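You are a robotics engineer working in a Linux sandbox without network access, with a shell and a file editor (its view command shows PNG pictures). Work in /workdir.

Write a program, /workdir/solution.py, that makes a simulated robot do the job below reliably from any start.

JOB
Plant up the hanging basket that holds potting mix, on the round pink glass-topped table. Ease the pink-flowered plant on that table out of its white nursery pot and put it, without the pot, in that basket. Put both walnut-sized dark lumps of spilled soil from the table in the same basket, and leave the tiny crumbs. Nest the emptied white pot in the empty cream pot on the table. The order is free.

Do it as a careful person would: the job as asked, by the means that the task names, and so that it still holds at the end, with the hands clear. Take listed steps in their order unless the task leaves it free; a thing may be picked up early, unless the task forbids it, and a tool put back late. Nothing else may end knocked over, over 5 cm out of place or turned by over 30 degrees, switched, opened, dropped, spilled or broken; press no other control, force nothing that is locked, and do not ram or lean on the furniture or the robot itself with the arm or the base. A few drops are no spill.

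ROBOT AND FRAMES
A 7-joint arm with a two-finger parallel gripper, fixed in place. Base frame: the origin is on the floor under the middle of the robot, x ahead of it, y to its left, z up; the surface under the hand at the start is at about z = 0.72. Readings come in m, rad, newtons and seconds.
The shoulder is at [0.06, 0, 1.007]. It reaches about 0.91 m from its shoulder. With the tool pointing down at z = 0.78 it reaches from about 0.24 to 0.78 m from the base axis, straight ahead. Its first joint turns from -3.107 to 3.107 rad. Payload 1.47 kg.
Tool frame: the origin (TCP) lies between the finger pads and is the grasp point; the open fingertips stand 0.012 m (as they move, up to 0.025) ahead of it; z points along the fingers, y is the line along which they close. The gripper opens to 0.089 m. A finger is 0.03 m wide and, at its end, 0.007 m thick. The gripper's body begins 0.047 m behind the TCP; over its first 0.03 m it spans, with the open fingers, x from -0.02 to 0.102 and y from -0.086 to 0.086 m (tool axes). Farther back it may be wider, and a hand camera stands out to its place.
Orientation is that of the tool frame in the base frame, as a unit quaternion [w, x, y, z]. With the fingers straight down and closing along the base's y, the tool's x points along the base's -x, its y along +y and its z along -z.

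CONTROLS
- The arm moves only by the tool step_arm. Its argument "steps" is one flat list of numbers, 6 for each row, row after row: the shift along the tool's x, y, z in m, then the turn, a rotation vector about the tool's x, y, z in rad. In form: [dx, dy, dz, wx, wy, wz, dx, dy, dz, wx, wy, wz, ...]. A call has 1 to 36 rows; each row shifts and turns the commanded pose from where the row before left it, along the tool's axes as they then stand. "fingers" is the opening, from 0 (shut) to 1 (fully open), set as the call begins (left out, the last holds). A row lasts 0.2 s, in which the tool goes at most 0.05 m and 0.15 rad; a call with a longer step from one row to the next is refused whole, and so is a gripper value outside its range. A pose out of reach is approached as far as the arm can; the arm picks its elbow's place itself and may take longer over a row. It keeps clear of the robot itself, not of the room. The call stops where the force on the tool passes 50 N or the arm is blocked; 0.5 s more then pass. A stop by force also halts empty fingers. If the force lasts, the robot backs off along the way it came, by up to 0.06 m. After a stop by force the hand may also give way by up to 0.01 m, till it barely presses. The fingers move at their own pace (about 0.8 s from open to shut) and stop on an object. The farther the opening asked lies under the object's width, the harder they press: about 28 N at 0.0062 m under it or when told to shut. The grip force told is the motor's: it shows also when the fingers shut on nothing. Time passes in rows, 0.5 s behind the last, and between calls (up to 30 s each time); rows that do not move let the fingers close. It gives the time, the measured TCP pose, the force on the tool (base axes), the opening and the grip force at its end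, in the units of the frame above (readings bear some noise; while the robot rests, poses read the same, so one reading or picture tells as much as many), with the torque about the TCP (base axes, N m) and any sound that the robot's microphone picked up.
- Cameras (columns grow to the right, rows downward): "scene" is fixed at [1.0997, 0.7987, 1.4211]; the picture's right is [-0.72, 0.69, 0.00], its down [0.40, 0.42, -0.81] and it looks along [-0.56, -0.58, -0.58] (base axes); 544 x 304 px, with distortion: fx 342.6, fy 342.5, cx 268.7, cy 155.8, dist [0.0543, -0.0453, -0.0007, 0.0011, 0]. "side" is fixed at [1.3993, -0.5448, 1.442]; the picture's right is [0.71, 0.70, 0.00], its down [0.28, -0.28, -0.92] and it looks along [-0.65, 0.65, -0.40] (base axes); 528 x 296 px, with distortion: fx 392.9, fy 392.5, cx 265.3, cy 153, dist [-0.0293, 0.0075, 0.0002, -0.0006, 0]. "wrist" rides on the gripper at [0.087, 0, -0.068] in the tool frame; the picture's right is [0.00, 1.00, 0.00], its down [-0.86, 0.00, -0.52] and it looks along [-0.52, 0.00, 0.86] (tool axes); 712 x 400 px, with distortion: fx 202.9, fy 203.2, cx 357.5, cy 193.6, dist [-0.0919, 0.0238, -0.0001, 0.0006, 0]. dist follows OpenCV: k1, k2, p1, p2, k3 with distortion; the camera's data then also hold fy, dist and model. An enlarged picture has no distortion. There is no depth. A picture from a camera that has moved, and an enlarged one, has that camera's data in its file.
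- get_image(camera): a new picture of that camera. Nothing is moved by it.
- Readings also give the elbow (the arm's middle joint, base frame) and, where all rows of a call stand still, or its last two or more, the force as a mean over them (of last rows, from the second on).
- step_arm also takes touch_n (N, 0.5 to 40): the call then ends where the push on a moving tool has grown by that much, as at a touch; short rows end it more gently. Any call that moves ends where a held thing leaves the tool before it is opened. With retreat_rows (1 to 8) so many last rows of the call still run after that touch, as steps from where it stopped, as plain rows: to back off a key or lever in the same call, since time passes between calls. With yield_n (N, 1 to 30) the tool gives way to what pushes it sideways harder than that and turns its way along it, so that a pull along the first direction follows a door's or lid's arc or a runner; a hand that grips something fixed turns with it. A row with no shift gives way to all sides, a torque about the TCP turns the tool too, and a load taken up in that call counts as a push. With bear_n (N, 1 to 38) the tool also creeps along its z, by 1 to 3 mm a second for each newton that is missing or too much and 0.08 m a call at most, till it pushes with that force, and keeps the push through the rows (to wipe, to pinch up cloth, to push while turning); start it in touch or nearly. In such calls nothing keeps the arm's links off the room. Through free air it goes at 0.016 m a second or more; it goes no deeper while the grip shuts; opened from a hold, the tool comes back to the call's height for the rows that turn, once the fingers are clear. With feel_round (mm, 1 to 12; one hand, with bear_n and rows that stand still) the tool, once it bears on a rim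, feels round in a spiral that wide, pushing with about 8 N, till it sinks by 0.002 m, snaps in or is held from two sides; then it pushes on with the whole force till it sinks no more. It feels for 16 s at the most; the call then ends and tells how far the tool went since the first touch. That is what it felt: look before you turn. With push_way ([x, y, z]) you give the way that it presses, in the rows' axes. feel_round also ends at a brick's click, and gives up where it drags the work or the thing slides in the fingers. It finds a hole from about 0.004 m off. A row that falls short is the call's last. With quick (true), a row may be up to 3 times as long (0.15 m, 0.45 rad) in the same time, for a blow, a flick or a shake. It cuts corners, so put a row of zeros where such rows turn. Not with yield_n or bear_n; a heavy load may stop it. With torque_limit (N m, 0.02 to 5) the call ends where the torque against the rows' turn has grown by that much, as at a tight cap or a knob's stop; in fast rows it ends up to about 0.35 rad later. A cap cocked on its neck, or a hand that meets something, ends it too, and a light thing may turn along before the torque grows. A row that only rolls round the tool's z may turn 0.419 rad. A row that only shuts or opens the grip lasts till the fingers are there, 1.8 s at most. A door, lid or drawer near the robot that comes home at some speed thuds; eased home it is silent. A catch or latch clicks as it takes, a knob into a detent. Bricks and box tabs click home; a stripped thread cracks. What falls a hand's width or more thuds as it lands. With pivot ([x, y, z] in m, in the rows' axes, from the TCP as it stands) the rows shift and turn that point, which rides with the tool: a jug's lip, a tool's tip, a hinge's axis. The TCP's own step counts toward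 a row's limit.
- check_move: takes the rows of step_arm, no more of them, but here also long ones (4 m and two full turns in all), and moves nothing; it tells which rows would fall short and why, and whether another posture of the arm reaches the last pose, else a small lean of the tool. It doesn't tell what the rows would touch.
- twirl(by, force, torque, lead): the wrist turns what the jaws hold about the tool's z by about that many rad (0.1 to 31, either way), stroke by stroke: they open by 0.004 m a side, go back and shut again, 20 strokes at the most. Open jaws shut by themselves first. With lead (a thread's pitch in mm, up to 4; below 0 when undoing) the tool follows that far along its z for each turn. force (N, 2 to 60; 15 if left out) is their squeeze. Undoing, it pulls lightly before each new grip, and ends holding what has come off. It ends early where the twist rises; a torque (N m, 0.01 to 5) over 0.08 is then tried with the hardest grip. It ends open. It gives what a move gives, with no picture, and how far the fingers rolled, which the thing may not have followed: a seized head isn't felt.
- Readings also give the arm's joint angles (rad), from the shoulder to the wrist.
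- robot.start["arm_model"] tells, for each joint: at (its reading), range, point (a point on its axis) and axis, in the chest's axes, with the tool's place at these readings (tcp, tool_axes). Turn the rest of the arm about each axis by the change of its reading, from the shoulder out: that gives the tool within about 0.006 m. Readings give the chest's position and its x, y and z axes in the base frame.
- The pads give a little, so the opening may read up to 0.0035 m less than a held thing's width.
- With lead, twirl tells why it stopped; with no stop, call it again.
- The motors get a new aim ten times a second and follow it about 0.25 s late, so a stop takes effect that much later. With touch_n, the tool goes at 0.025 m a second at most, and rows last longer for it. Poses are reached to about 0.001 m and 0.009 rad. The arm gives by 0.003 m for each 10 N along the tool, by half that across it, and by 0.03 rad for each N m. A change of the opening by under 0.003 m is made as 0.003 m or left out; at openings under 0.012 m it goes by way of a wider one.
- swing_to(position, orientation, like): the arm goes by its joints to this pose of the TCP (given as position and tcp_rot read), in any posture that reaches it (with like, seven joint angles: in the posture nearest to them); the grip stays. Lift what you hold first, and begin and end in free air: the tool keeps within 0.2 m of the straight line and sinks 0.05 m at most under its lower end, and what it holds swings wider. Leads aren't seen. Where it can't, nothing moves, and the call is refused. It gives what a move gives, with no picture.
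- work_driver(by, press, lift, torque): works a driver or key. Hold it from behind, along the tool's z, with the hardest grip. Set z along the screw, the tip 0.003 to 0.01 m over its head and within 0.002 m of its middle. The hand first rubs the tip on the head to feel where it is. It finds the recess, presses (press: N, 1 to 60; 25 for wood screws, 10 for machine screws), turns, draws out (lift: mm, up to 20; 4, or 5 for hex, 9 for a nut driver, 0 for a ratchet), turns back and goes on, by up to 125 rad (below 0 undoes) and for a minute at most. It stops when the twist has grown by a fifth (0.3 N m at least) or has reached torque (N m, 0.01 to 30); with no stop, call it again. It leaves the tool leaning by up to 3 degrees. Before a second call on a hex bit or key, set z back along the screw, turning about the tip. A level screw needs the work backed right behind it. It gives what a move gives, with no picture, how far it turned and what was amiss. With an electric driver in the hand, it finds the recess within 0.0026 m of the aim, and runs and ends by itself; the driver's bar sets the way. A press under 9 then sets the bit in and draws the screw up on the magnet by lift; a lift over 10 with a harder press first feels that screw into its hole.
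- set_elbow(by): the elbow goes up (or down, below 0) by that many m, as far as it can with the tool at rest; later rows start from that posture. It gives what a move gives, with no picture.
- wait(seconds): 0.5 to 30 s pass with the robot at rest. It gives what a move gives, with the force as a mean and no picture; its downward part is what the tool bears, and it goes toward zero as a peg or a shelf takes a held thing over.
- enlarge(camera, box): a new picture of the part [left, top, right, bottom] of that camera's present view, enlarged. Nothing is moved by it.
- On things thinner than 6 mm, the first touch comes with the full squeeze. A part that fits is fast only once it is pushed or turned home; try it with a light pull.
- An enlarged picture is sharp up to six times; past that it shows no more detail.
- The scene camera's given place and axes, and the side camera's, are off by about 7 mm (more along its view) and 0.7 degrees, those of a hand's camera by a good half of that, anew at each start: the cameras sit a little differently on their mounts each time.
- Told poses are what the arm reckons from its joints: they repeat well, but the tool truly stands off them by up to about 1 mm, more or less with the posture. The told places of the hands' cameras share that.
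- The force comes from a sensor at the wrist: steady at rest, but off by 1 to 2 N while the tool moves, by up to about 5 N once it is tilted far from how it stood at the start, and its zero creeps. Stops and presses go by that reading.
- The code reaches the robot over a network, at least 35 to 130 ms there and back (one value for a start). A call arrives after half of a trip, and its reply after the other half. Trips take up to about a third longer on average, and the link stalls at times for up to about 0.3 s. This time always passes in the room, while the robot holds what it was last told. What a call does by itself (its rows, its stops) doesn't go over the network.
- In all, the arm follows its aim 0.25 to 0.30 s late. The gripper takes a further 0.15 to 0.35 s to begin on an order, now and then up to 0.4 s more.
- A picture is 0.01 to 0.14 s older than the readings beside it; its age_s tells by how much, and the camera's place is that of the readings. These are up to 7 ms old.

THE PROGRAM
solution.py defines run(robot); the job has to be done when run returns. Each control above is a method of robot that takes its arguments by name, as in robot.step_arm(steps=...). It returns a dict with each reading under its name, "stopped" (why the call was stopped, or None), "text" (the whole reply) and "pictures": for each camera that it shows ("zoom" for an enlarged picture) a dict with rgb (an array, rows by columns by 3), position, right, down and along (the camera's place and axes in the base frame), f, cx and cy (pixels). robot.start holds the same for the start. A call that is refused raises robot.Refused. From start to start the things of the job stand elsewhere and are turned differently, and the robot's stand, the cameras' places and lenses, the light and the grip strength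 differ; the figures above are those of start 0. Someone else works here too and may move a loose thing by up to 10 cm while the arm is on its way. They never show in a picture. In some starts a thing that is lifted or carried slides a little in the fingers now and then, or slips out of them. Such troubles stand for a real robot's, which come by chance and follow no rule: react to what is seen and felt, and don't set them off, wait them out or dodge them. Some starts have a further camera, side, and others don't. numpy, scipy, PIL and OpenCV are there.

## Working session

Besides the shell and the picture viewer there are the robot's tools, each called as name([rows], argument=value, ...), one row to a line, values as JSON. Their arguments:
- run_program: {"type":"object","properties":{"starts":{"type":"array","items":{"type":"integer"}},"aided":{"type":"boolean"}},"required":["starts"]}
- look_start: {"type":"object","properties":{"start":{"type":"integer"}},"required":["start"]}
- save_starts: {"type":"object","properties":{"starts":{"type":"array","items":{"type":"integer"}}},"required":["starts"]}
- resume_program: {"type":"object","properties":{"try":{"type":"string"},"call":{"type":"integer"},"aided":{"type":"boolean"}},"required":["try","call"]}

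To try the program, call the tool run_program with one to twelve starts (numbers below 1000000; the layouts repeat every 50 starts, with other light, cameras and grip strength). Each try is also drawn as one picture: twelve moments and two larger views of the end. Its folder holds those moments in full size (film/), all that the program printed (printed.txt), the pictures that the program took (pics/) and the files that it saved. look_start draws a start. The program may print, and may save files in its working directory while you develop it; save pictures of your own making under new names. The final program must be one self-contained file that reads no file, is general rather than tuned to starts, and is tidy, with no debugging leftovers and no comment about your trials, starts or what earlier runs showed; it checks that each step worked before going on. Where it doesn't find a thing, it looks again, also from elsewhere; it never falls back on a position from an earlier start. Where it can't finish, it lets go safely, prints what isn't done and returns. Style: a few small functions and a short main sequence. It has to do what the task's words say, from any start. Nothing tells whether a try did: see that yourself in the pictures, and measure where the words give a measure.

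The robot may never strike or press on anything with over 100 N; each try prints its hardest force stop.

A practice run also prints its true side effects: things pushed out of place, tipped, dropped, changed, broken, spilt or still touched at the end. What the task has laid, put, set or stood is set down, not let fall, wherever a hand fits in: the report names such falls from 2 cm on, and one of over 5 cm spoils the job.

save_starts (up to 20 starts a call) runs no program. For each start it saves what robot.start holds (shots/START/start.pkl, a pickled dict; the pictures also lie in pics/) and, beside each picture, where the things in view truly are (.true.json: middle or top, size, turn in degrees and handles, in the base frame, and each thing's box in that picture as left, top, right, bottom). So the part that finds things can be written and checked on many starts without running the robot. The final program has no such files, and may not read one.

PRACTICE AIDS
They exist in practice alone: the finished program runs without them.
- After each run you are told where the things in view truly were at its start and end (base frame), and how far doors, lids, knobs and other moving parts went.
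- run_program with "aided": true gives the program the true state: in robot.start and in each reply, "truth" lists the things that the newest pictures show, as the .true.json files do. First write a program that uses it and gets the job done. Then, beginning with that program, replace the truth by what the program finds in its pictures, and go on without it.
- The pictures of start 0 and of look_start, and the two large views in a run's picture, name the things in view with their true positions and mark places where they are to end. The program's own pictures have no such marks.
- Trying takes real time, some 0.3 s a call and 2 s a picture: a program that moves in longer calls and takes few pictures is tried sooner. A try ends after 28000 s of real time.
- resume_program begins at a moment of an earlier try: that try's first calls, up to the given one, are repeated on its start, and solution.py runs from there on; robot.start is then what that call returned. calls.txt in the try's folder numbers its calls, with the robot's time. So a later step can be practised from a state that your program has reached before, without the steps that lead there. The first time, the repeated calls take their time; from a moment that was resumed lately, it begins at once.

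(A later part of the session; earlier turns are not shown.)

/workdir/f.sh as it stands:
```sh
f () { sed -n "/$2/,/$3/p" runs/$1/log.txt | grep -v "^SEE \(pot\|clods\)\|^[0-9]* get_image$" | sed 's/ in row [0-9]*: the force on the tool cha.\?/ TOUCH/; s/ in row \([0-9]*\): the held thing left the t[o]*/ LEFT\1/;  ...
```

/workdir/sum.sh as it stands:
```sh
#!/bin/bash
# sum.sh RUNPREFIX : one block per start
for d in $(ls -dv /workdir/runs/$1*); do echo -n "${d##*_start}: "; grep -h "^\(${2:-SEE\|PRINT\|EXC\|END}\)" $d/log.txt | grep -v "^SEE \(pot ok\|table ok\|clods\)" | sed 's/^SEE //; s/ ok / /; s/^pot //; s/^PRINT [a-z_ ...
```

run_program(starts=[64,70,72,73,74,75,76,77], aided=true)

```text
start 64: the program ran to its end; ended at 451 s after 245 calls; force stops 0; side effects: none; picture: runs/123_start64/film.png
truly, at the start (base frame, m): pink calibrachoa plant middle [0.378, 0.264, 0.776], turned -45.0 degrees; planted hanging basket middle [0.643, 0.485, 0.798], turned -35.0 degrees; soil clod middle [0.523, 0.216, 0.736], turned 147.0 degrees; soil clod middle [0.58, 0.115, 0.732], turned 89.0 degrees; pink calibrachoa nursery pot middle [0.378, 0.264, 0.781], turned -165.0 degrees; spare nursery pot middle [0.672, 0.163, 0.781], turned -45.0 degrees; pink calibrachoa shoots middle [0.376, 0.327, 0.901], turned to 0.2 degrees (shut 0.0, open -50.0); pink calibrachoa shoots middle [0.438, 0.26, 0.904], turned to 0.1 degrees (shut 0.0, open -50.0); pink calibrachoa shoots middle [0.383, 0.202, 0.896], turned to 0.1 degrees (shut 0.0, open -50.0); pink calibrachoa shoots middle [0.307, 0.273, 0.874], turned to 0.2 degrees (shut 0.0, open -50.0); plant label middle [0.382, 0.48, 0.89], turned 51.0 degrees; plant food jar lid middle [0.36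, 0.499, 0.88], turned -39.0 degrees; plant food jar middle [0.36, 0.499, 0.803], turned -39.0 degrees
truly, at the end (base frame, m): pink calibrachoa plant middle [0.683, 0.523, 0.839], turned -57.0 degrees; planted hanging basket middle [0.643, 0.485, 0.798], turned -35.0 degrees; soil clod middle [0.564, 0.487, 0.809], turned -140.0 degrees; soil clod middle [0.564, 0.516, 0.788], turned 148.0 degrees; pink calibrachoa nursery pot middle [0.67, 0.162, 0.818], turned 175.0 degrees; spare nursery pot middle [0.67, 0.162, 0.781], turned -43.0 degrees; pink calibrachoa shoots middle [0.635, 0.483, 0.942], turned to -0.3 degrees (shut 0.0, open -50.0); plant label middle [0.382, 0.48, 0.89], turned 51.0 degrees; plant food jar lid middle [0.36, 0.499, 0.88], turned -39.0 degrees; pink calibrachoa shoots middle [0.721, 0.498, 0.971], turned to 0.0 degrees (shut 0.0, open -50.0); pink calibrachoa shoots middle [0.688, 0.403, 0.901], turned to -2.2 degrees (shut 0.0, open -50.0); plant food jar middle [0.36, 0.499, 0.803], turned -39.0 degrees; pink calibrachoa shoots middle [0.756, 0.433, 0.92], turned to -1.6 degrees (shut 0.0, open -50.0); basket hanger cord middle [0.462, 0.498, 0.723]; basket hanger hook middle [0.445, 0.58, 0.723], turned 15.0 degrees; soil crumb middle [0.342, 0.332, 0.725], turned -52.0 degrees
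truly, parts that move: pink calibrachoa shoots turns from 0 (shut) to -50 (open) degrees: 0.2 at the start, 0.2 to 0.2 on the way, 0.2 at the end; pink calibrachoa shoots turns from 0 (shut) to -50 (open) degrees: 0.1 at the start, 0.1 to 0.1 on the way, 0.1 at the end; pink calibrachoa shoots turns from 0 (shut) to -50 (open) degrees: 0.1 at the start, 0.1 to 0.1 on the way, 0.1 at the end; pink calibrachoa shoots turns from 0 (shut) to -50 (open) degrees: 0.2 at the start, 0.2 to 0.2 on the way, 0.2 at the end; green begonia shoots turns from 0 (shut) to -50 (open) degrees: 0 at the start, 0 to 0 on the way, 0 at the end; green begonia shoots turns from 0 (shut) to -50 (open) degrees: 0 at the start, 0 to 0 on the way, 0 at the end; pink calibrachoa shoots turns from 0 (shut) to -50 (open) degrees: 0.1 at the start, 0.1 to 0.1 on the way, 0.1 at the end; pink calibrachoa shoots turns from 0 (shut) to -50 (open) degrees: 0.2 at the start, 0.2 to 0.2 on the way, 0.2 at the end

start 70: the program ran to its end; ended at 432 s after 235 calls; force stops 0; side effects: none; picture: runs/123_start70/film.png
truly, at the start (base frame, m): pink calibrachoa plant middle [0.413, 0.229, 0.776], turned -45.0 degrees; planted hanging basket middle [0.679, 0.45, 0.798], turned -35.0 degrees; soil clod middle [0.54, 0.186, 0.736], turned -125.0 degrees; soil clod middle [0.521, 0.062, 0.732], turned 43.0 degrees; pink calibrachoa nursery pot middle [0.413, 0.229, 0.781], turned -165.0 degrees; spare nursery pot middle [0.707, 0.128, 0.781], turned -45.0 degrees; pink calibrachoa shoots middle [0.419, 0.167, 0.896], turned to 0.1 degrees (shut 0.0, open -50.0); pink calibrachoa shoots middle [0.473, 0.225, 0.904], turned to 0.1 degrees (shut 0.0, open -50.0); pink calibrachoa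 shoots middle [0.343, 0.237, 0.874], turned to 0.2 degrees (shut 0.0, open -50.0); pink calibrachoa shoots middle [0.411, 0.292, 0.901], turned to 0.2 degrees (shut 0.0, open -50.0)
truly, at the end (base frame, m): pink calibrachoa plant middle [0.7, 0.49, 0.839], turned -66.0 degrees; planted hanging basket middle [0.679, 0.45, 0.798], turned -35.0 degrees; soil clod middle [0.61, 0.457, 0.81], turned 22.0 degrees; soil clod middle [0.596, 0.472, 0.796], turned -38.0 degrees; pink calibrachoa nursery pot middle [0.705, 0.126, 0.82], turned -179.0 degrees; spare nursery pot middle [0.705, 0.126, 0.781], turned -45.0 degrees; pink calibrachoa shoots middle [0.612, 0.456, 0.915], turned to -3.2 degrees (shut 0.0, open -50.0); plant label middle [0.417, 0.444, 0.89], turned 51.0 degrees; pink calibrachoa shoots middle [0.68, 0.427, 0.963], turned to -1.3 degrees (shut 0.0, open -50.0); plant food jar lid middle [0.395, 0.464, 0.88], turned -39.0 degrees; pink calibrachoa shoots middle [0.64, 0.373, 0.872], turned to -8.0 degrees (shut 0.0, open -50.0); pink calibrachoa shoots middle [0.706, 0.364, 0.902], turned to 0.8 degrees (shut 0.0, open -50.0); plant food jar middle [0.395, 0.464, 0.803], turned -39.0 degrees; basket hanger cord middle [0.498, 0.462, 0.723]; basket hanger hook middle [0.481, 0.545, 0.723], turned 15.0 degrees; soil crumb middle [0.339, 0.375, 0.724], turned -45.0 degrees
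truly, parts that move: pink calibrachoa shoots turns from 0 (shut) to -50 (open) degrees: 0.1 at the start, -9.5 to 0.1 on the way, -9.5 at the end; pink calibrachoa shoots turns from 0 (shut) to -50 (open) degrees: 0.1 at the start, 0.1 to 0.1 on the way, 0.1 at the end; pink calibrachoa shoots turns from 0 (shut) to -50 (open) degrees: 0.2 at the start, 0.2 to 0.2 on the way, 0.2 at the end; pink calibrachoa shoots turns from 0 (shut) to -50 (open) degrees: 0.2 at the start, 0.2 to 0.2 on the way, 0.2 at the end; pink calibrachoa shoots turns from 0 (shut) to -50 (open) degrees: 0.3 at the start, 0.3 to 0.3 on the way, 0.3 at the end; pink calibrachoa shoots turns from 0 (shut) to -50 (open) degrees: -9.6 at the start, -9.6 to -9.6 on the way, -9.6 at the end; pink calibrachoa shoots turns from 0 (shut) to -50 (open) degrees: 0.1 at the start, 0.1 to 0.1 on the way, 0.1 at the end; pink calibrachoa shoots turns from 0 (shut) to -50 (open) degrees: 0.2 at the start, 0.2 to 0.2 on the way, 0.2 at the end

start 72: the program ran to its end; ended at 451 s after 248 calls; force stops 0; side effects: none; picture: runs/123_start72/film.png
truly, at the start (base frame, m): pink calibrachoa plant middle [0.378, 0.193, 0.776], turned -45.0 degrees; planted hanging basket middle [0.643, 0.415, 0.798], turned -35.0 degrees; soil clod middle [0.44, 0.053, 0.736], turned 108.0 degrees; soil clod middle [0.556, 0.063, 0.732], turned 25.0 degrees; pink calibrachoa nursery pot middle [0.378, 0.193, 0.781], turned -165.0 degrees; spare nursery pot middle [0.672, 0.092, 0.781], turned -45.0 degrees; pink calibrachoa shoots middle [0.383, 0.132, 0.896], turned to 0.1 degrees (shut 0.0, open -50.0); pink calibrachoa shoots middle [0.438, 0.189, 0.904], turned to 0.1 degrees (shut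 0.0, open -50.0); pink calibrachoa shoots middle [0.307, 0.202, 0.874], turned to 0.2 degrees (shut 0.0, open -50.0); pink calibrachoa shoots middle [0.376, 0.256, 0.901], turned to 0.2 degrees (shut 0.0, open -50.0)
truly, at the end (base frame, m): pink calibrachoa plant middle [0.689, 0.499, 0.85], turned -64.0 degrees; planted hanging basket middle [0.643, 0.415, 0.798], turned -35.0 degrees; soil clod middle [0.581, 0.406, 0.812], turned 41.0 degrees; soil clod middle [0.564, 0.441, 0.795], turned 151.0 degrees; pink calibrachoa nursery pot middle [0.668, 0.09, 0.817], turned 173.0 degrees; spare nursery pot middle [0.668, 0.09, 0.781], turned -42.0 degrees; pink calibrachoa shoots middle [0.693, 0.474, 0.982], turned to -0.4 degrees (shut 0.0, open -50.0); plant label middle [0.382, 0.409, 0.89], turned 51.0 degrees; pink calibrachoa shoots middle [0.641, 0.557, 0.945], turned to -0.8 degrees (shut 0.0, open -50.0); plant food jar lid middle [0.36, 0.428, 0.88], turned -39.0 degrees; pink calibrachoa shoots middle [0.764, 0.508, 0.97], turned to 0.6 degrees (shut 0.0, open -50.0); pink calibrachoa shoots middle [0.726, 0.59, 0.95], turned to 0.8 degrees (shut 0.0, open -50.0); plant food jar middle [0.36, 0.428, 0.803], turned -39.0 degrees; basket hanger cord middle [0.462, 0.427, 0.723]; basket hanger hook middle [0.445, 0.509, 0.723], turned 15.0 degrees; soil crumb middle [0.346, 0.255, 0.725], turned -45.0 degrees
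truly, parts that move: pink calibrachoa shoots turns from 0 (shut) to -50 (open) degrees: 0.1 at the start, 0.1 to 0.1 on the way, 0.1 at the end; pink calibrachoa shoots turns from 0 (shut) to -50 (open) degrees: 0.1 at the start, 0.1 to 0.1 on the way, 0.1 at the end; pink calibrachoa shoots turns from 0 (shut) to -50 (open) degrees: 0.2 at the start, 0.2 to 0.2 on the way, 0.2 at the end; pink calibrachoa shoots turns from 0 (shut) to -50 (open) degrees: 0.2 at the start, 0.2 to 0.2 on the way, 0.2 at the end; pink calibrachoa shoots turns from 0 (shut) to -50 (open) degrees: -8.6 at the start, -8.6 to -8.6 on the way, -8.6 at the end; pink calibrachoa shoots turns from 0 (shut) to -50 (open) degrees: 0.2 at the start, 0.2 to 0.2 on the way, 0.2 at the end; pink calibrachoa shoots turns from 0 (shut) to -50 (open) degrees: 0.1 at the start, 0.1 to 0.1 on the way, 0.1 at the end; pink calibrachoa shoots turns from 0 (shut) to -50 (open) degrees: 0.2 at the start, 0.2 to 0.2 on the way, 0.2 at the end

start 73: the program ran to its end; ended at 416 s after 234 calls; force stops 0; side effects: none; picture: runs/123_start73/film.png
truly, at the start (base frame, m): pink calibrachoa plant middle [0.378, 0.193, 0.776], turned -45.0 degrees; planted hanging basket middle [0.643, 0.415, 0.798], turned -35.0 degrees; soil clod middle [0.51, 0.12, 0.736], turned -180.0 degrees; soil clod middle [0.582, 0.043, 0.732], turned -156.0 degrees; pink calibrachoa nursery pot middle [0.378, 0.193, 0.781], turned -165.0 degrees; spare nursery pot middle [0.672, 0.092, 0.781], turned -45.0 degrees; pink calibrachoa shoots middle [0.383, 0.132, 0.896], turned to 0.1 degrees (shut 0.0, open -50.0); pink calibrachoa shoots middle [0.438, 0.189, 0.904], turned to 0.1 degrees (shut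 0.0, open -50.0)
truly, at the end (base frame, m): pink calibrachoa plant middle [0.701, 0.507, 0.843], turned -52.0 degrees; planted hanging basket middle [0.643, 0.415, 0.798], turned -35.0 degrees; soil clod middle [0.575, 0.422, 0.803], turned -23.0 degrees; soil clod middle [0.568, 0.451, 0.79], turned -45.0 degrees; pink calibrachoa nursery pot middle [0.67, 0.092, 0.82], turned 179.0 degrees; spare nursery pot middle [0.67, 0.092, 0.781], turned -42.0 degrees; plant label middle [0.382, 0.409, 0.89], turned 51.0 degrees; plant food jar lid middle [0.36, 0.428, 0.88], turned -39.0 degrees; pink calibrachoa shoots middle [0.663, 0.565, 0.943], turned to -4.9 degrees (shut 0.0, open -50.0); pink calibrachoa shoots middle [0.728, 0.495, 0.974], turned to -0.7 degrees (shut 0.0, open -50.0); plant food jar middle [0.36, 0.428, 0.803], turned -39.0 degrees; pink calibrachoa shoots middle [0.736, 0.611, 0.929], turned to 0.9 degrees (shut 0.0, open -50.0); pink calibrachoa shoots middle [0.79, 0.538, 0.948], turned to 0.6 degrees (shut 0.0, open -50.0); basket hanger cord middle [0.462, 0.427, 0.723]; basket hanger hook middle [0.445, 0.509, 0.723], turned 15.0 degrees; soil crumb middle [0.346, 0.255, 0.725], turned -45.0 degrees
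truly, parts that move: pink calibrachoa shoots turns from 0 (shut) to -50 (open) degrees: 0.1 at the start, -7.8 to 0.1 on the way, -7.8 at the end; pink calibrachoa shoots turns from 0 (shut) to -50 (open) degrees: 0.1 at the start, 0.1 to 0.1 on the way, 0.1 at the end; pink calibrachoa shoots turns from 0 (shut) to -50 (open) degrees: 0.2 at the start, 0.2 to 0.2 on the way, 0.2 at the end; pink calibrachoa shoots turns from 0 (shut) to -50 (open) degrees: 0.2 at the start, 0.2 to 0.2 on the way, 0.2 at the end; pink calibrachoa shoots turns from 0 (shut) to -50 (open) degrees: 0.3 at the start, 0.3 to 0.3 on the way, 0.3 at the end; pink calibrachoa shoots turns from 0 (shut) to -50 (open) degrees: -9.6 at the start, -9.6 to -9.6 on the way, -9.6 at the end; pink calibrachoa shoots turns from 0 (shut) to -50 (open) degrees: 0.2 at the start, 0.2 to 0.2 on the way, 0.2 at the end; pink calibrachoa shoots turns from 0 (shut) to -50 (open) degrees: 0.2 at the start, 0.2 to 0.2 on the way, 0.2 at the end

start 74: the program ran to its end; ended at 397 s after 214 calls; force stops 0; side effects: none; picture: runs/123_start74/film.png
truly, at the start (base frame, m): pink calibrachoa plant middle [0.413, 0.158, 0.776], turned -45.0 degrees; planted hanging basket middle [0.679, 0.379, 0.798], turned -35.0 degrees; soil clod middle [0.48, 0.051, 0.736], turned 13.0 degrees; soil clod middle [0.549, 0.109, 0.732], turned 15.0 degrees; pink calibrachoa nursery pot middle [0.413, 0.158, 0.781], turned -165.0 degrees; spare nursery pot middle [0.707, 0.057, 0.781], turned -45.0 degrees; pink calibrachoa shoots middle [0.419, 0.096, 0.896], turned to 0.1 degrees (shut 0.0, open -50.0); pink calibrachoa shoots middle [0.473, 0.154, 0.904], turned to 0.1 degrees (shut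 0.0, open -50.0); pink calibrachoa shoots middle [0.343, 0.167, 0.874], turned to 0.2 degrees (shut 0.0, open -50.0); pink calibrachoa shoots middle [0.412, 0.221, 0.901], turned to 0.2 degrees (shut 0.0, open -50.0)
truly, at the end (base frame, m): pink calibrachoa plant middle [0.73, 0.465, 0.848], turned -67.0 degrees; planted hanging basket middle [0.679, 0.379, 0.798], turned -35.0 degrees; soil clod middle [0.625, 0.396, 0.809], turned 144.0 degrees; soil clod middle [0.595, 0.417, 0.792], turned 68.0 degrees; pink calibrachoa nursery pot middle [0.705, 0.058, 0.818], turned 165.0 degrees; spare nursery pot middle [0.705, 0.058, 0.781], turned -44.0 degrees; pink calibrachoa shoots middle [0.716, 0.429, 0.976], turned to -0.2 degrees (shut 0.0, open -50.0); plant label middle [0.417, 0.374, 0.89], turned 51.0 degrees; pink calibrachoa shoots middle [0.675, 0.517, 0.944], turned to -4.4 degrees (shut 0.0, open -50.0); plant food jar lid middle [0.395, 0.393, 0.88], turned -39.0 degrees; pink calibrachoa shoots middle [0.789, 0.461, 0.976], turned to 0.5 degrees (shut 0.0, open -50.0); pink calibrachoa shoots middle [0.757, 0.546, 0.958], turned to 0.9 degrees (shut 0.0, open -50.0); plant food jar middle [0.395, 0.393, 0.803], turned -39.0 degrees; basket hanger cord middle [0.498, 0.392, 0.723]; basket hanger hook middle [0.481, 0.474, 0.723], turned 15.0 degrees
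truly, parts that move: pink calibrachoa shoots turns from 0 (shut) to -50 (open) degrees: 0.1 at the start, 0.1 to 0.1 on the way, 0.1 at the end; pink calibrachoa shoots turns from 0 (shut) to -50 (open) degrees: 0.1 at the start, 0.1 to 0.1 on the way, 0.1 at the end; pink calibrachoa shoots turns from 0 (shut) to -50 (open) degrees: 0.2 at the start, 0.2 to 0.2 on the way, 0.2 at the end; pink calibrachoa shoots turns from 0 (shut) to -50 (open) degrees: 0.2 at the start, 0.2 to 0.2 on the way, 0.2 at the end; pink calibrachoa shoots turns from 0 (shut) to -50 (open) degrees: -9.2 at the start, -9.2 to -9.2 on the way, -9.2 at the end; pink calibrachoa shoots turns from 0 (shut) to -50 (open) degrees: 0.2 at the start, 0.2 to 0.2 on the way, 0.2 at the end; pink calibrachoa shoots turns from 0 (shut) to -50 (open) degrees: 0.1 at the start, 0.1 to 0.1 on the way, 0.1 at the end; pink calibrachoa shoots turns from 0 (shut) to -50 (open) degrees: 0.2 at the start, 0.2 to 0.2 on the way, 0.2 at the end

start 75: the program ran to its end; ended at 391 s after 214 calls; force stops 0; side effects: none; picture: runs/123_start75/film.png
truly, at the start (base frame, m): pink calibrachoa plant middle [0.342, 0.228, 0.776], turned -45.0 degrees; planted hanging basket middle [0.608, 0.45, 0.798], turned -35.0 degrees; soil clod middle [0.416, 0.08, 0.736], turned 21.0 degrees; soil clod middle [0.524, 0.148, 0.732], turned -77.0 degrees; pink calibrachoa nursery pot middle [0.342, 0.229, 0.781], turned -165.0 degrees; spare nursery pot middle [0.636, 0.128, 0.781], turned -45.0 degrees; pink calibrachoa shoots middle [0.348, 0.167, 0.896], turned to 0.1 degrees (shut 0.0, open -50.0); pink calibrachoa shoots middle [0.403, 0.225, 0.904], turned to 0.1 degrees (shut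 0.0, open -50.0)
truly, at the end (base frame, m): pink calibrachoa plant middle [0.646, 0.54, 0.848], turned -62.0 degrees; planted hanging basket middle [0.608, 0.45, 0.798], turned -35.0 degrees; soil clod middle [0.524, 0.439, 0.816], turned -162.0 degrees; soil clod middle [0.528, 0.473, 0.795], turned -59.0 degrees; pink calibrachoa nursery pot middle [0.635, 0.126, 0.818], turned 173.0 degrees; spare nursery pot middle [0.635, 0.126, 0.781], turned -42.0 degrees; pink calibrachoa shoots middle [0.644, 0.502, 0.977], turned to -0.5 degrees (shut 0.0, open -50.0); pink calibrachoa shoots middle [0.591, 0.587, 0.946], turned to -1.0 degrees (shut 0.0, open -50.0); plant label middle [0.346, 0.444, 0.89], turned 51.0 degrees; plant food jar lid middle [0.324, 0.464, 0.88], turned -39.0 degrees; pink calibrachoa shoots middle [0.714, 0.54, 0.972], turned to 0.5 degrees (shut 0.0, open -50.0); pink calibrachoa shoots middle [0.674, 0.622, 0.958], turned to 0.9 degrees (shut 0.0, open -50.0); plant food jar middle [0.324, 0.464, 0.803], turned -39.0 degrees; basket hanger cord middle [0.427, 0.462, 0.723]; basket hanger hook middle [0.41, 0.545, 0.723], turned 15.0 degrees; soil crumb middle [0.31, 0.289, 0.725], turned -46.0 degrees
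truly, parts that move: pink calibrachoa shoots turns from 0 (shut) to -50 (open) degrees: 0.1 at the start, 0.1 to 0.1 on the way, 0.1 at the end; pink calibrachoa shoots turns from 0 (shut) to -50 (open) degrees: 0.1 at the start, 0.1 to 0.1 on the way, 0.1 at the end; pink calibrachoa shoots turns from 0 (shut) to -50 (open) degrees: 0.2 at the start, 0.2 to 0.2 on the way, 0.2 at the end; pink calibrachoa shoots turns from 0 (shut) to -50 (open) degrees: 0.2 at the start, 0.2 to 0.2 on the way, 0.2 at the end; pink calibrachoa shoots turns from 0 (shut) to -50 (open) degrees: -9.1 at the start, -9.1 to -9.1 on the way, -9.1 at the end; pink calibrachoa shoots turns from 0 (shut) to -50 (open) degrees: 0.2 at the start, 0.2 to 0.2 on the way, 0.2 at the end; pink calibrachoa shoots turns from 0 (shut) to -50 (open) degrees: 0.1 at the start, 0.1 to 0.1 on the way, 0.1 at the end; pink calibrachoa shoots turns from 0 (shut) to -50 (open) degrees: 0.2 at the start, 0.2 to 0.2 on the way, 0.2 at the end

start 76: the program ran to its end; ended at 436 s after 234 calls; force stops 0; side effects: none; picture: runs/123_start76/film.png
truly, at the start (base frame, m): pink calibrachoa plant middle [0.378, 0.193, 0.776], turned -45.0 degrees; planted hanging basket middle [0.643, 0.415, 0.798], turned -35.0 degrees; soil clod middle [0.439, 0.005, 0.737], turned -51.0 degrees; soil clod middle [0.55, 0.103, 0.732], turned -111.0 degrees; pink calibrachoa nursery pot middle [0.378, 0.193, 0.781], turned -165.0 degrees; spare nursery pot middle [0.672, 0.092, 0.781], turned -45.0 degrees; pink calibrachoa shoots middle [0.383, 0.132, 0.896], turned to 0.1 degrees (shut 0.0, open -50.0); pink calibrachoa shoots middle [0.438, 0.189, 0.904], turned to 0.1 degrees (shut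 0.0, open -50.0); pink calibrachoa shoots middle [0.307, 0.202, 0.874], turned to 0.2 degrees (shut 0.0, open -50.0); pink calibrachoa shoots middle [0.376, 0.256, 0.901], turned to 0.2 degrees (shut 0.0, open -50.0)
truly, at the end (base frame, m): pink calibrachoa plant middle [0.691, 0.5, 0.846], turned -62.0 degrees; planted hanging basket middle [0.643, 0.415, 0.798], turned -35.0 degrees; soil clod middle [0.564, 0.446, 0.8], turned -26.0 degrees; soil clod middle [0.571, 0.416, 0.803], turned 14.0 degrees; pink calibrachoa nursery pot middle [0.67, 0.092, 0.818], turned 174.0 degrees; spare nursery pot middle [0.67, 0.092, 0.781], turned -43.0 degrees; pink calibrachoa shoots middle [0.682, 0.466, 0.976], turned to -0.5 degrees (shut 0.0, open -50.0); pink calibrachoa shoots middle [0.633, 0.549, 0.941], turned to -4.0 degrees (shut 0.0, open -50.0); plant label middle [0.382, 0.409, 0.89], turned 51.0 degrees; plant food jar lid middle [0.36, 0.428, 0.88], turned -39.0 degrees; pink calibrachoa shoots middle [0.752, 0.504, 0.973], turned to 0.5 degrees (shut 0.0, open -50.0); pink calibrachoa shoots middle [0.713, 0.585, 0.954], turned to 0.8 degrees (shut 0.0, open -50.0); plant food jar middle [0.36, 0.428, 0.803], turned -39.0 degrees; basket hanger cord middle [0.462, 0.427, 0.723]; basket hanger hook middle [0.445, 0.509, 0.723], turned 15.0 degrees; soil crumb middle [0.345, 0.253, 0.725], turned -45.0 degrees
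truly, parts that move: pink calibrachoa shoots turns from 0 (shut) to -50 (open) degrees: 0.1 at the start, 0.1 to 0.1 on the way, 0.1 at the end; pink calibrachoa shoots turns from 0 (shut) to -50 (open) degrees: 0.1 at the start, 0.1 to 0.1 on the way, 0.1 at the end; pink calibrachoa shoots turns from 0 (shut) to -50 (open) degrees: 0.2 at the start, 0.2 to 0.2 on the way, 0.2 at the end; pink calibrachoa shoots turns from 0 (shut) to -50 (open) degrees: 0.2 at the start, 0.2 to 0.2 on the way, 0.2 at the end; pink calibrachoa shoots turns from 0 (shut) to -50 (open) degrees: -9 at the start, -9 to -9 on the way, -9 at the end; pink calibrachoa shoots turns from 0 (shut) to -50 (open) degrees: 0.1 at the start, 0.1 to 0.1 on the way, 0.1 at the end; pink calibrachoa shoots turns from 0 (shut) to -50 (open) degrees: 0.2 at the start, 0.2 to 0.2 on the way, 0.2 at the end; pink calibrachoa shoots turns from 0 (shut) to -50 (open) degrees: 0.2 at the start, 0.2 to 0.2 on the way, 0.2 at the end

start 77: the program ran to its end; ended at 402 s after 214 calls; force stops 0; side effects: none; picture: runs/123_start77/film.png
truly, at the start (base frame, m): planted hanging basket middle [0.643, 0.485, 0.798], turned -35.0 degrees; soil clod middle [0.542, 0.159, 0.736], turned -135.0 degrees; soil clod middle [0.582, 0.085, 0.732], turned 153.0 degrees; pink calibrachoa nursery pot middle [0.378, 0.264, 0.781], turned -165.0 degrees; spare nursery pot middle [0.672, 0.163, 0.781], turned -45.0 degrees; pink calibrachoa shoots middle [0.383, 0.202, 0.896], turned to 0.1 degrees (shut 0.0, open -50.0); pink calibrachoa shoots middle [0.438, 0.26, 0.904], turned to 0.1 degrees (shut 0.0, open -50.0); pink calibrachoa shoots middle [0.307, 0.273, 0.874], turned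 to 0.2 degrees (shut 0.0, open -50.0); pink calibrachoa shoots middle [0.376, 0.327, 0.901], turned to 0.2 degrees (shut 0.0, open -50.0)
truly, at the end (base frame, m): pink calibrachoa plant middle [0.677, 0.571, 0.849], turned -64.0 degrees; planted hanging basket middle [0.643, 0.485, 0.798], turned -35.0 degrees; soil clod middle [0.565, 0.489, 0.809], turned 49.0 degrees; soil clod middle [0.562, 0.513, 0.794], turned 159.0 degrees; pink calibrachoa nursery pot middle [0.668, 0.162, 0.817], turned 168.0 degrees; spare nursery pot middle [0.668, 0.162, 0.781], turned -46.0 degrees; plant label middle [0.382, 0.48, 0.89], turned 51.0 degrees; pink calibrachoa shoots middle [0.659, 0.527, 0.975], turned to 0.7 degrees (shut 0.0, open -50.0); plant food jar lid middle [0.36, 0.499, 0.88], turned -39.0 degrees; pink calibrachoa shoots middle [0.612, 0.614, 0.943], turned to -2.6 degrees (shut 0.0, open -50.0); pink calibrachoa shoots middle [0.729, 0.565, 0.98], turned to 0.5 degrees (shut 0.0, open -50.0); plant food jar middle [0.36, 0.499, 0.803], turned -39.0 degrees; pink calibrachoa shoots middle [0.692, 0.649, 0.965], turned to 0.9 degrees (shut 0.0, open -50.0); basket hanger cord middle [0.462, 0.498, 0.723]; basket hanger hook middle [0.445, 0.58, 0.723], turned 15.0 degrees; soil crumb middle [0.304, 0.411, 0.724], turned -45.0 degrees
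truly, parts that move: pink calibrachoa shoots turns from 0 (shut) to -50 (open) degrees: 0.1 at the start, 0.1 to 0.1 on the way, 0.1 at the end; pink calibrachoa shoots turns from 0 (shut) to -50 (open) degrees: 0.1 at the start, 0.1 to 0.1 on the way, 0.1 at the end; pink calibrachoa shoots turns from 0 (shut) to -50 (open) degrees: 0.2 at the start, 0.2 to 0.2 on the way, 0.2 at the end; pink calibrachoa shoots turns from 0 (shut) to -50 (open) degrees: 0.2 at the start, 0.2 to 0.2 on the way, 0.2 at the end; pink calibrachoa shoots turns from 0 (shut) to -50 (open) degrees: -8.2 at the start, -8.2 to -8.2 on the way, -8.2 at the end; pink calibrachoa shoots turns from 0 (shut) to -50 (open) degrees: 0.1 at the start, 0.1 to 0.1 on the way, 0.1 at the end; pink calibrachoa shoots turns from 0 (shut) to -50 (open) degrees: 0.2 at the start, 0.2 to 0.2 on the way, 0.2 at the end; pink calibrachoa shoots turns from 0 (shut) to -50 (open) degrees: 0.2 at the start, 0.2 to 0.2 on the way, 0.2 at the end
```

```bash
cd /workdir; ./sum.sh 123 'PRINT\|EXC\|END\|SEE hold\|SEE ball\|SEE gap' | cut -c1-600; python3 tl.py 123
```

```text
64: !the lump is no longer there|gap -6 grasp_clod|gap -1 carry_clod|ball (0 -1 1) daz 2 tilt 68 branch 22/24 0.77|ball (-0 -1 1) daz 2 tilt 68 branch 23/24 0.66|hold [-0.004  0.07  12.812 -0.25 ] 0.89|END tilt 38 [ 0.15 -0.6   0.79]
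70: ball (2 -1 1) daz -0 tilt 69 branch 23/23 0.77|!it slipped out of the fingers|ball (1 -2 2) daz -1 tilt 68 branch 38/38 0.78 0.79|hold [-0.011  0.072  8.75  -1.5  ] 0.89|END tilt 54 [-0.35 -0.72  0.59]
72: !it slipped out of the fingers|ball (-1 -2 1) daz 1 tilt 69 branch 24/25 0.80|ball (-2 -3 1) daz 2 tilt 69 branch 24/25 0.66|hold [-0.004  0.069 15.875 -2.125] 0.90|END tilt 18 [0.15 0.26 0.95]
73: !the lump is no longer there|gap 2 grasp_clod|gap 3 carry_clod|ball (3 0 1) daz 0 tilt 69 branch 28/28 0.75|hold [-0.004  0.072 15.375 -0.125] 0.92|END tilt 26 [0.24 0.37 0.9 ]
74: ball (0 1 1) daz 0 tilt 68 branch 28/29 0.76|hold [-0.008  0.072 16.125 -1.5  ] 0.90|END tilt 10 [0.04 0.18 0.98]
75: gap 3 grasp_clod|ball (0 -2 0) daz 1 tilt 68 branch 35/35 0.83|hold [-0.004  0.072 14.688 -0.375] 0.94|END tilt 11 [0.09 0.17 0.98]
76: !the lump is no longer there|ball (1 1 1) daz 1 tilt 69 branch 29/29 0.80|hold [-0.004  0.072 15.312 -0.125] 0.94|END tilt 12 [0.03 0.2  0.98]
77: ball (0 -1 1) daz 1 tilt 69 branch 29/29 0.80|hold [-0.004  0.073 14.5   -0.25 ] 0.93|END tilt 8 [-0.03  0.14  0.99]
 123/64 F 4 tcp865  95,  8,850 t15 -21 |  92,  6,851 t13 -14 |  94,  7,851 t14   - |  51,-20,839 t38   - => fwd -29 left -23
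 123/70 F 8 tcp868 111,  5,854 t12 -28 | 106,  5,856 t 8 -13 | 107,  6,857 t 9   - |  62,  4,846 t33   - => fwd -53 left -2
 123/72 F 5 tcp867  94,  6,852 t18 -23 |  94,  6,852 t18 -12 |  96,  5,853 t17   - |  94,  1,852 t15   - => fwd 17 left -0
 123/73 F 7 tcp862 101,  5,843 t17 -33 |  99,  4,848 t13 -17 | 101,  4,848 t15 -13 | 109, -5,844 t26   - => fwd 26 left -2
 123/74 F 5 tcp865 103,  7,846 t17 -35 | 100,  6,849 t13 -17 | 102,  8,849 t14 -12 |  99,  5,848 t11   - => fwd 10 left 4
 123/75 F 9 tcp862  97,  8,846 t13 -21 |  95,  7,850 t10 -11 |  98,  9,850 t11   - |  98,  4,849 t11   - => fwd 11 left -0
 123/76 F10 tcp860 100,  4,843 t16 -30 |  98,  2,848 t13 -16 |  99,  3,848 t14 -11 |  96, -0,847 t11   - => fwd 11 left 4
 123/77 F 9 tcp861 101,  7,844 t18 -36 | 102,  7,850 t16 -29 | 107, 10,850 t21 -28 |  92,  5,849 t 8   - => fwd 7 left 5
```

```bash
cd /workdir && . ./f.sh; for s in 64 70; do f 123_start$s "PHASE bed_in" "SEE planted" 24 150 | sed 's/cl4[19]([^)]*)//g'; done; ls runs/123_start64/snap*carry* runs/123_start70/snap*carry*
```

```text
PHASE bed_in
223 (681 591 915) F0,-1,-2 w84.4/15 
224 (681 591 908) F-1,-1,-3 w84.4/15 TOUCH pl(684 590 892 t18 y-74)
225 (680 590 904) F-0,-2,-2 w84.0/16  pl(683 588 888 t19 y-73)
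226 (679 588 898) F-1,-1,-3 w84.0/16  pl(681 586 882 t19 y-73)
227 (679 585 893) F-0,-1,-2 w83.6/15  pl(681 583 877 t18 y-72) sh[-12]
228 (679 584 888) F-1,-1,-2 w83.2/16  pl(681 582 873 t17 y-72) sh[-13]
229 (677 582 884) F0,-0,-3 w83.2/16  pl(679 581 868 t17 y-71) sh[-15]
230 (677 580 878) F-1,-1,-2 w82.8/16  pl(678 579 862 t15 y-71) sh[-16]
231 (675 578 874) F0,-3,-1 w82.8/14  pl(677 577 859 t15 y-71) sh[-17]
232 (675 576 869) F2,-3,0 w82.8/15  pl(677 575 854 t15 y-70) sh[-20]
233 (675 575 865) F3,-2,2 w82.8/14  pl(676 574 850 t15 y-70) sh[-21]
PHASE leave_plant
234 (674 575 866) F-0,-0,-0 w88.8/0  pl(676 571 851 t13 y-71) sh[-14]
235 (673 576 866) F0,-1,-1 w88.8/0  pl(676 573 851 t14 y-59)
236 (645 431 1028) F0,-1,-1 w88.8/0  pl(683 523 839 t38 y-58)
237 (643 416 1114) F0,-0,-0 w88.8/0 
238 (572 329 1070) F-1,-1,0 w88.8/0 
239 (573 329 1069) F-0,-0,0 w88.8/0 
240 (572 329 1069) F-0,-0,-0 w88.8/0 
242 (474 460 1070) F0,-0,0 w88.8/0 
243 (474 460 1070) F-0,-0,0 w88.8/0 
244 (474 460 1070) F-0,-0,0 w88.8/0 
SEE planted ok  0.79 0.36
PHASE bed_in
213 (730 552 915) F-1,-0,-1 w82.8/16 
214 (729 552 913) F-1,-1,-1 w82.8/16 TOUCH
215 (728 551 908) F-1,-1,-0 w82.8/17  pl(735 564 894 t12 y-74)
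216 (727 549 902) F-1,-1,-0 w82.8/16  pl(734 562 887 t12 y-74)
217 (726 547 898) F-0,-1,0 w82.8/16  pl(732 560 883 t12 y-74) sh[-12]
218 (726 545 893) F-1,-1,0 w82.8/16  pl(732 559 878 t12 y-74) sh[-15]
219 (724 544 888) F-1,-2,1 w82.8/16  pl(730 557 874 t12 y-74) sh[-19]
220 (724 542 884) F-1,-1,2 w82.8/16  pl(731 555 869 t12 y-74) sh[-21]
221 (722 540 878) F-0,-2,4 w82.8/16  pl(729 553 864 t12 y-75) sh[-24]
222 (721 539 874) F-1,-2,5 w82.4/16  pl(727 551 859 t13 y-74) sh[-26]
223 (720 537 868) F-1,-3,7 w82.4/16  pl(727 550 854 t12 y-74) sh[-28]
PHASE leave_plant
224 (720 537 868) F-1,-1,3 w88.8/0  pl(725 546 856 t8 y-72) sh[-13]
225 (721 537 870) F-1,-1,2 w88.8/0  pl(725 547 857 t9 y-63)
226 (682 396 1030) F-1,-0,1 w88.8/0  pl(705 506 846 t33 y-66)
227 (678 381 1116) F-0,-0,1 w88.8/0  pl(700 491 842 t54 y-65) 
228 (592 291 1070) F0,0,-0 w88.8/0 
229 (592 292 1071) F0,0,-0 w88.8/0 
230 (592 292 1071) F0,0,0 w88.8/0 
232 (503 427 1069) F0,0,-0 w88.8/0  pl(700 490 839 t54 y-66)
233 (503 426 1071) F0,0,-0 w88.8/0 
234 (503 426 1071) F0,0,-0 w88.8/0 
SEE planted ok  0.91 0.31
runs/123_start64/snap36_carry_plant.pkl
runs/123_start64/snap37_carry_plant.pkl
runs/123_start70/snap30_carry_plant.pkl
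runs/123_start70/snap34_carry_plant.pkl
runs/123_start70/snap35_carry_plant.pkl
```

```bash
cd /workdir && cat tw.py; echo ----; cat th.py | head -30; grep -n "PHASE bed_in" -B3 runs/123_start64/log.txt runs/123_start70/log.txt runs/123_start73/log.txt | cut -c1-120
```

```text
from tk import *
def rimdist(P,B): return np.hypot(np.linalg.norm(P[:,:2]-B[:2],axis=1)-0.18,P[:,2]-0.87).min()
seen=set()
for n in range(50):
    k=tuple(np.round(layout(n)['T'][:2],2))
    if k in seen: continue
    seen.add(k); job=make(n); K=job.arm.kinematics; out=[]
    for pitch in (22,19,16):
      for away in (0,14):
        fw=heading(job.lane); p=at_height(job.basket+0.103*fw,0.86); R=turn(UP,away)@turn(fw,-7)@tool(job.lane,90-pitch)
        q,e=K.posture(p,R); _,_,pts,ax=K.forward(q)
        fore=pts[4]-np.outer(np.linspace(0,0.2,9),ax[4]); hand=p-np.outer(np.linspace(0.1,0.25,9),R[:,2])
        out.append('%d/%d: %.0f %.0f'%(pitch,away,1000*rimdist(fore,job.basket),1000*rimdist(hand,job.basket)))
    print(np.array(k),' | '.join(out))
----
from vt import *
import glob,sys
ims=[]
for f in sys.argv[1:]:
    s=pickle.load(open(f,'rb')); v=View(s['pic'],s['R']); im=s['pic']['rgb'].copy(); foot,axes,b,_=ball_truth(s['truth'])
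    A=s['R'].T@axes[:,2]; F=s['R'].T@(foot-s['p']); print(f,'axis',A,'dip %.1f'%np.degrees(np.arctan2(-A[2],-A[0])),'foot',F)
    g=im.copy(); draw(g,v,placed(BALL,foot,axes)); draw(g,v,placed(BALL[:30],foot,axes)); ims.append(np.hstack([im,g]))
Image.fromarray(np.vstack(ims)).save('o1.png')
runs/123_start64/log.txt-244-SEE truehold h69 dip 14.0 side -0.2
runs/123_start64/log.txt-245-SEE hold [-0.004  0.07  12.812 -0.25 ] 0.89
runs/123_start64/log.txt-246-222 (682 591 915) F0,-1,-2 w84.4/15 j 0.6 0.3 1.2  pl(686 593 898 t12 y-76)
runs/123_start64/log.txt:247:PHASE bed_in
--
runs/123_start70/log.txt-236-SEE truehold h66 dip 10.1 side 0.7
runs/123_start70/log.txt-237-SEE hold [-0.011  0.072  8.75  -1.5  ] 0.89
runs/123_start70/log.txt-238-212 (730 552 915) F-2,-1,-1 w82.8/16 j 0.5 0.3 1.1  pl(736 566 900 t12 y-74)
runs/123_start70/log.txt:239:PHASE bed_in
--
runs/123_start73/log.txt-232-SEE truehold h72 dip 13.6 side 0.7
runs/123_start73/log.txt-233-SEE hold [-0.004  0.072 15.375 -0.125] 0.92
runs/123_start73/log.txt-234-211 (694 521 915) F1,-0,-3 w84.0/18 j 0.5 0.4 1.0  pl(700 523 895 t14 y-78)
runs/123_start73/log.txt:235:PHASE bed_in
```

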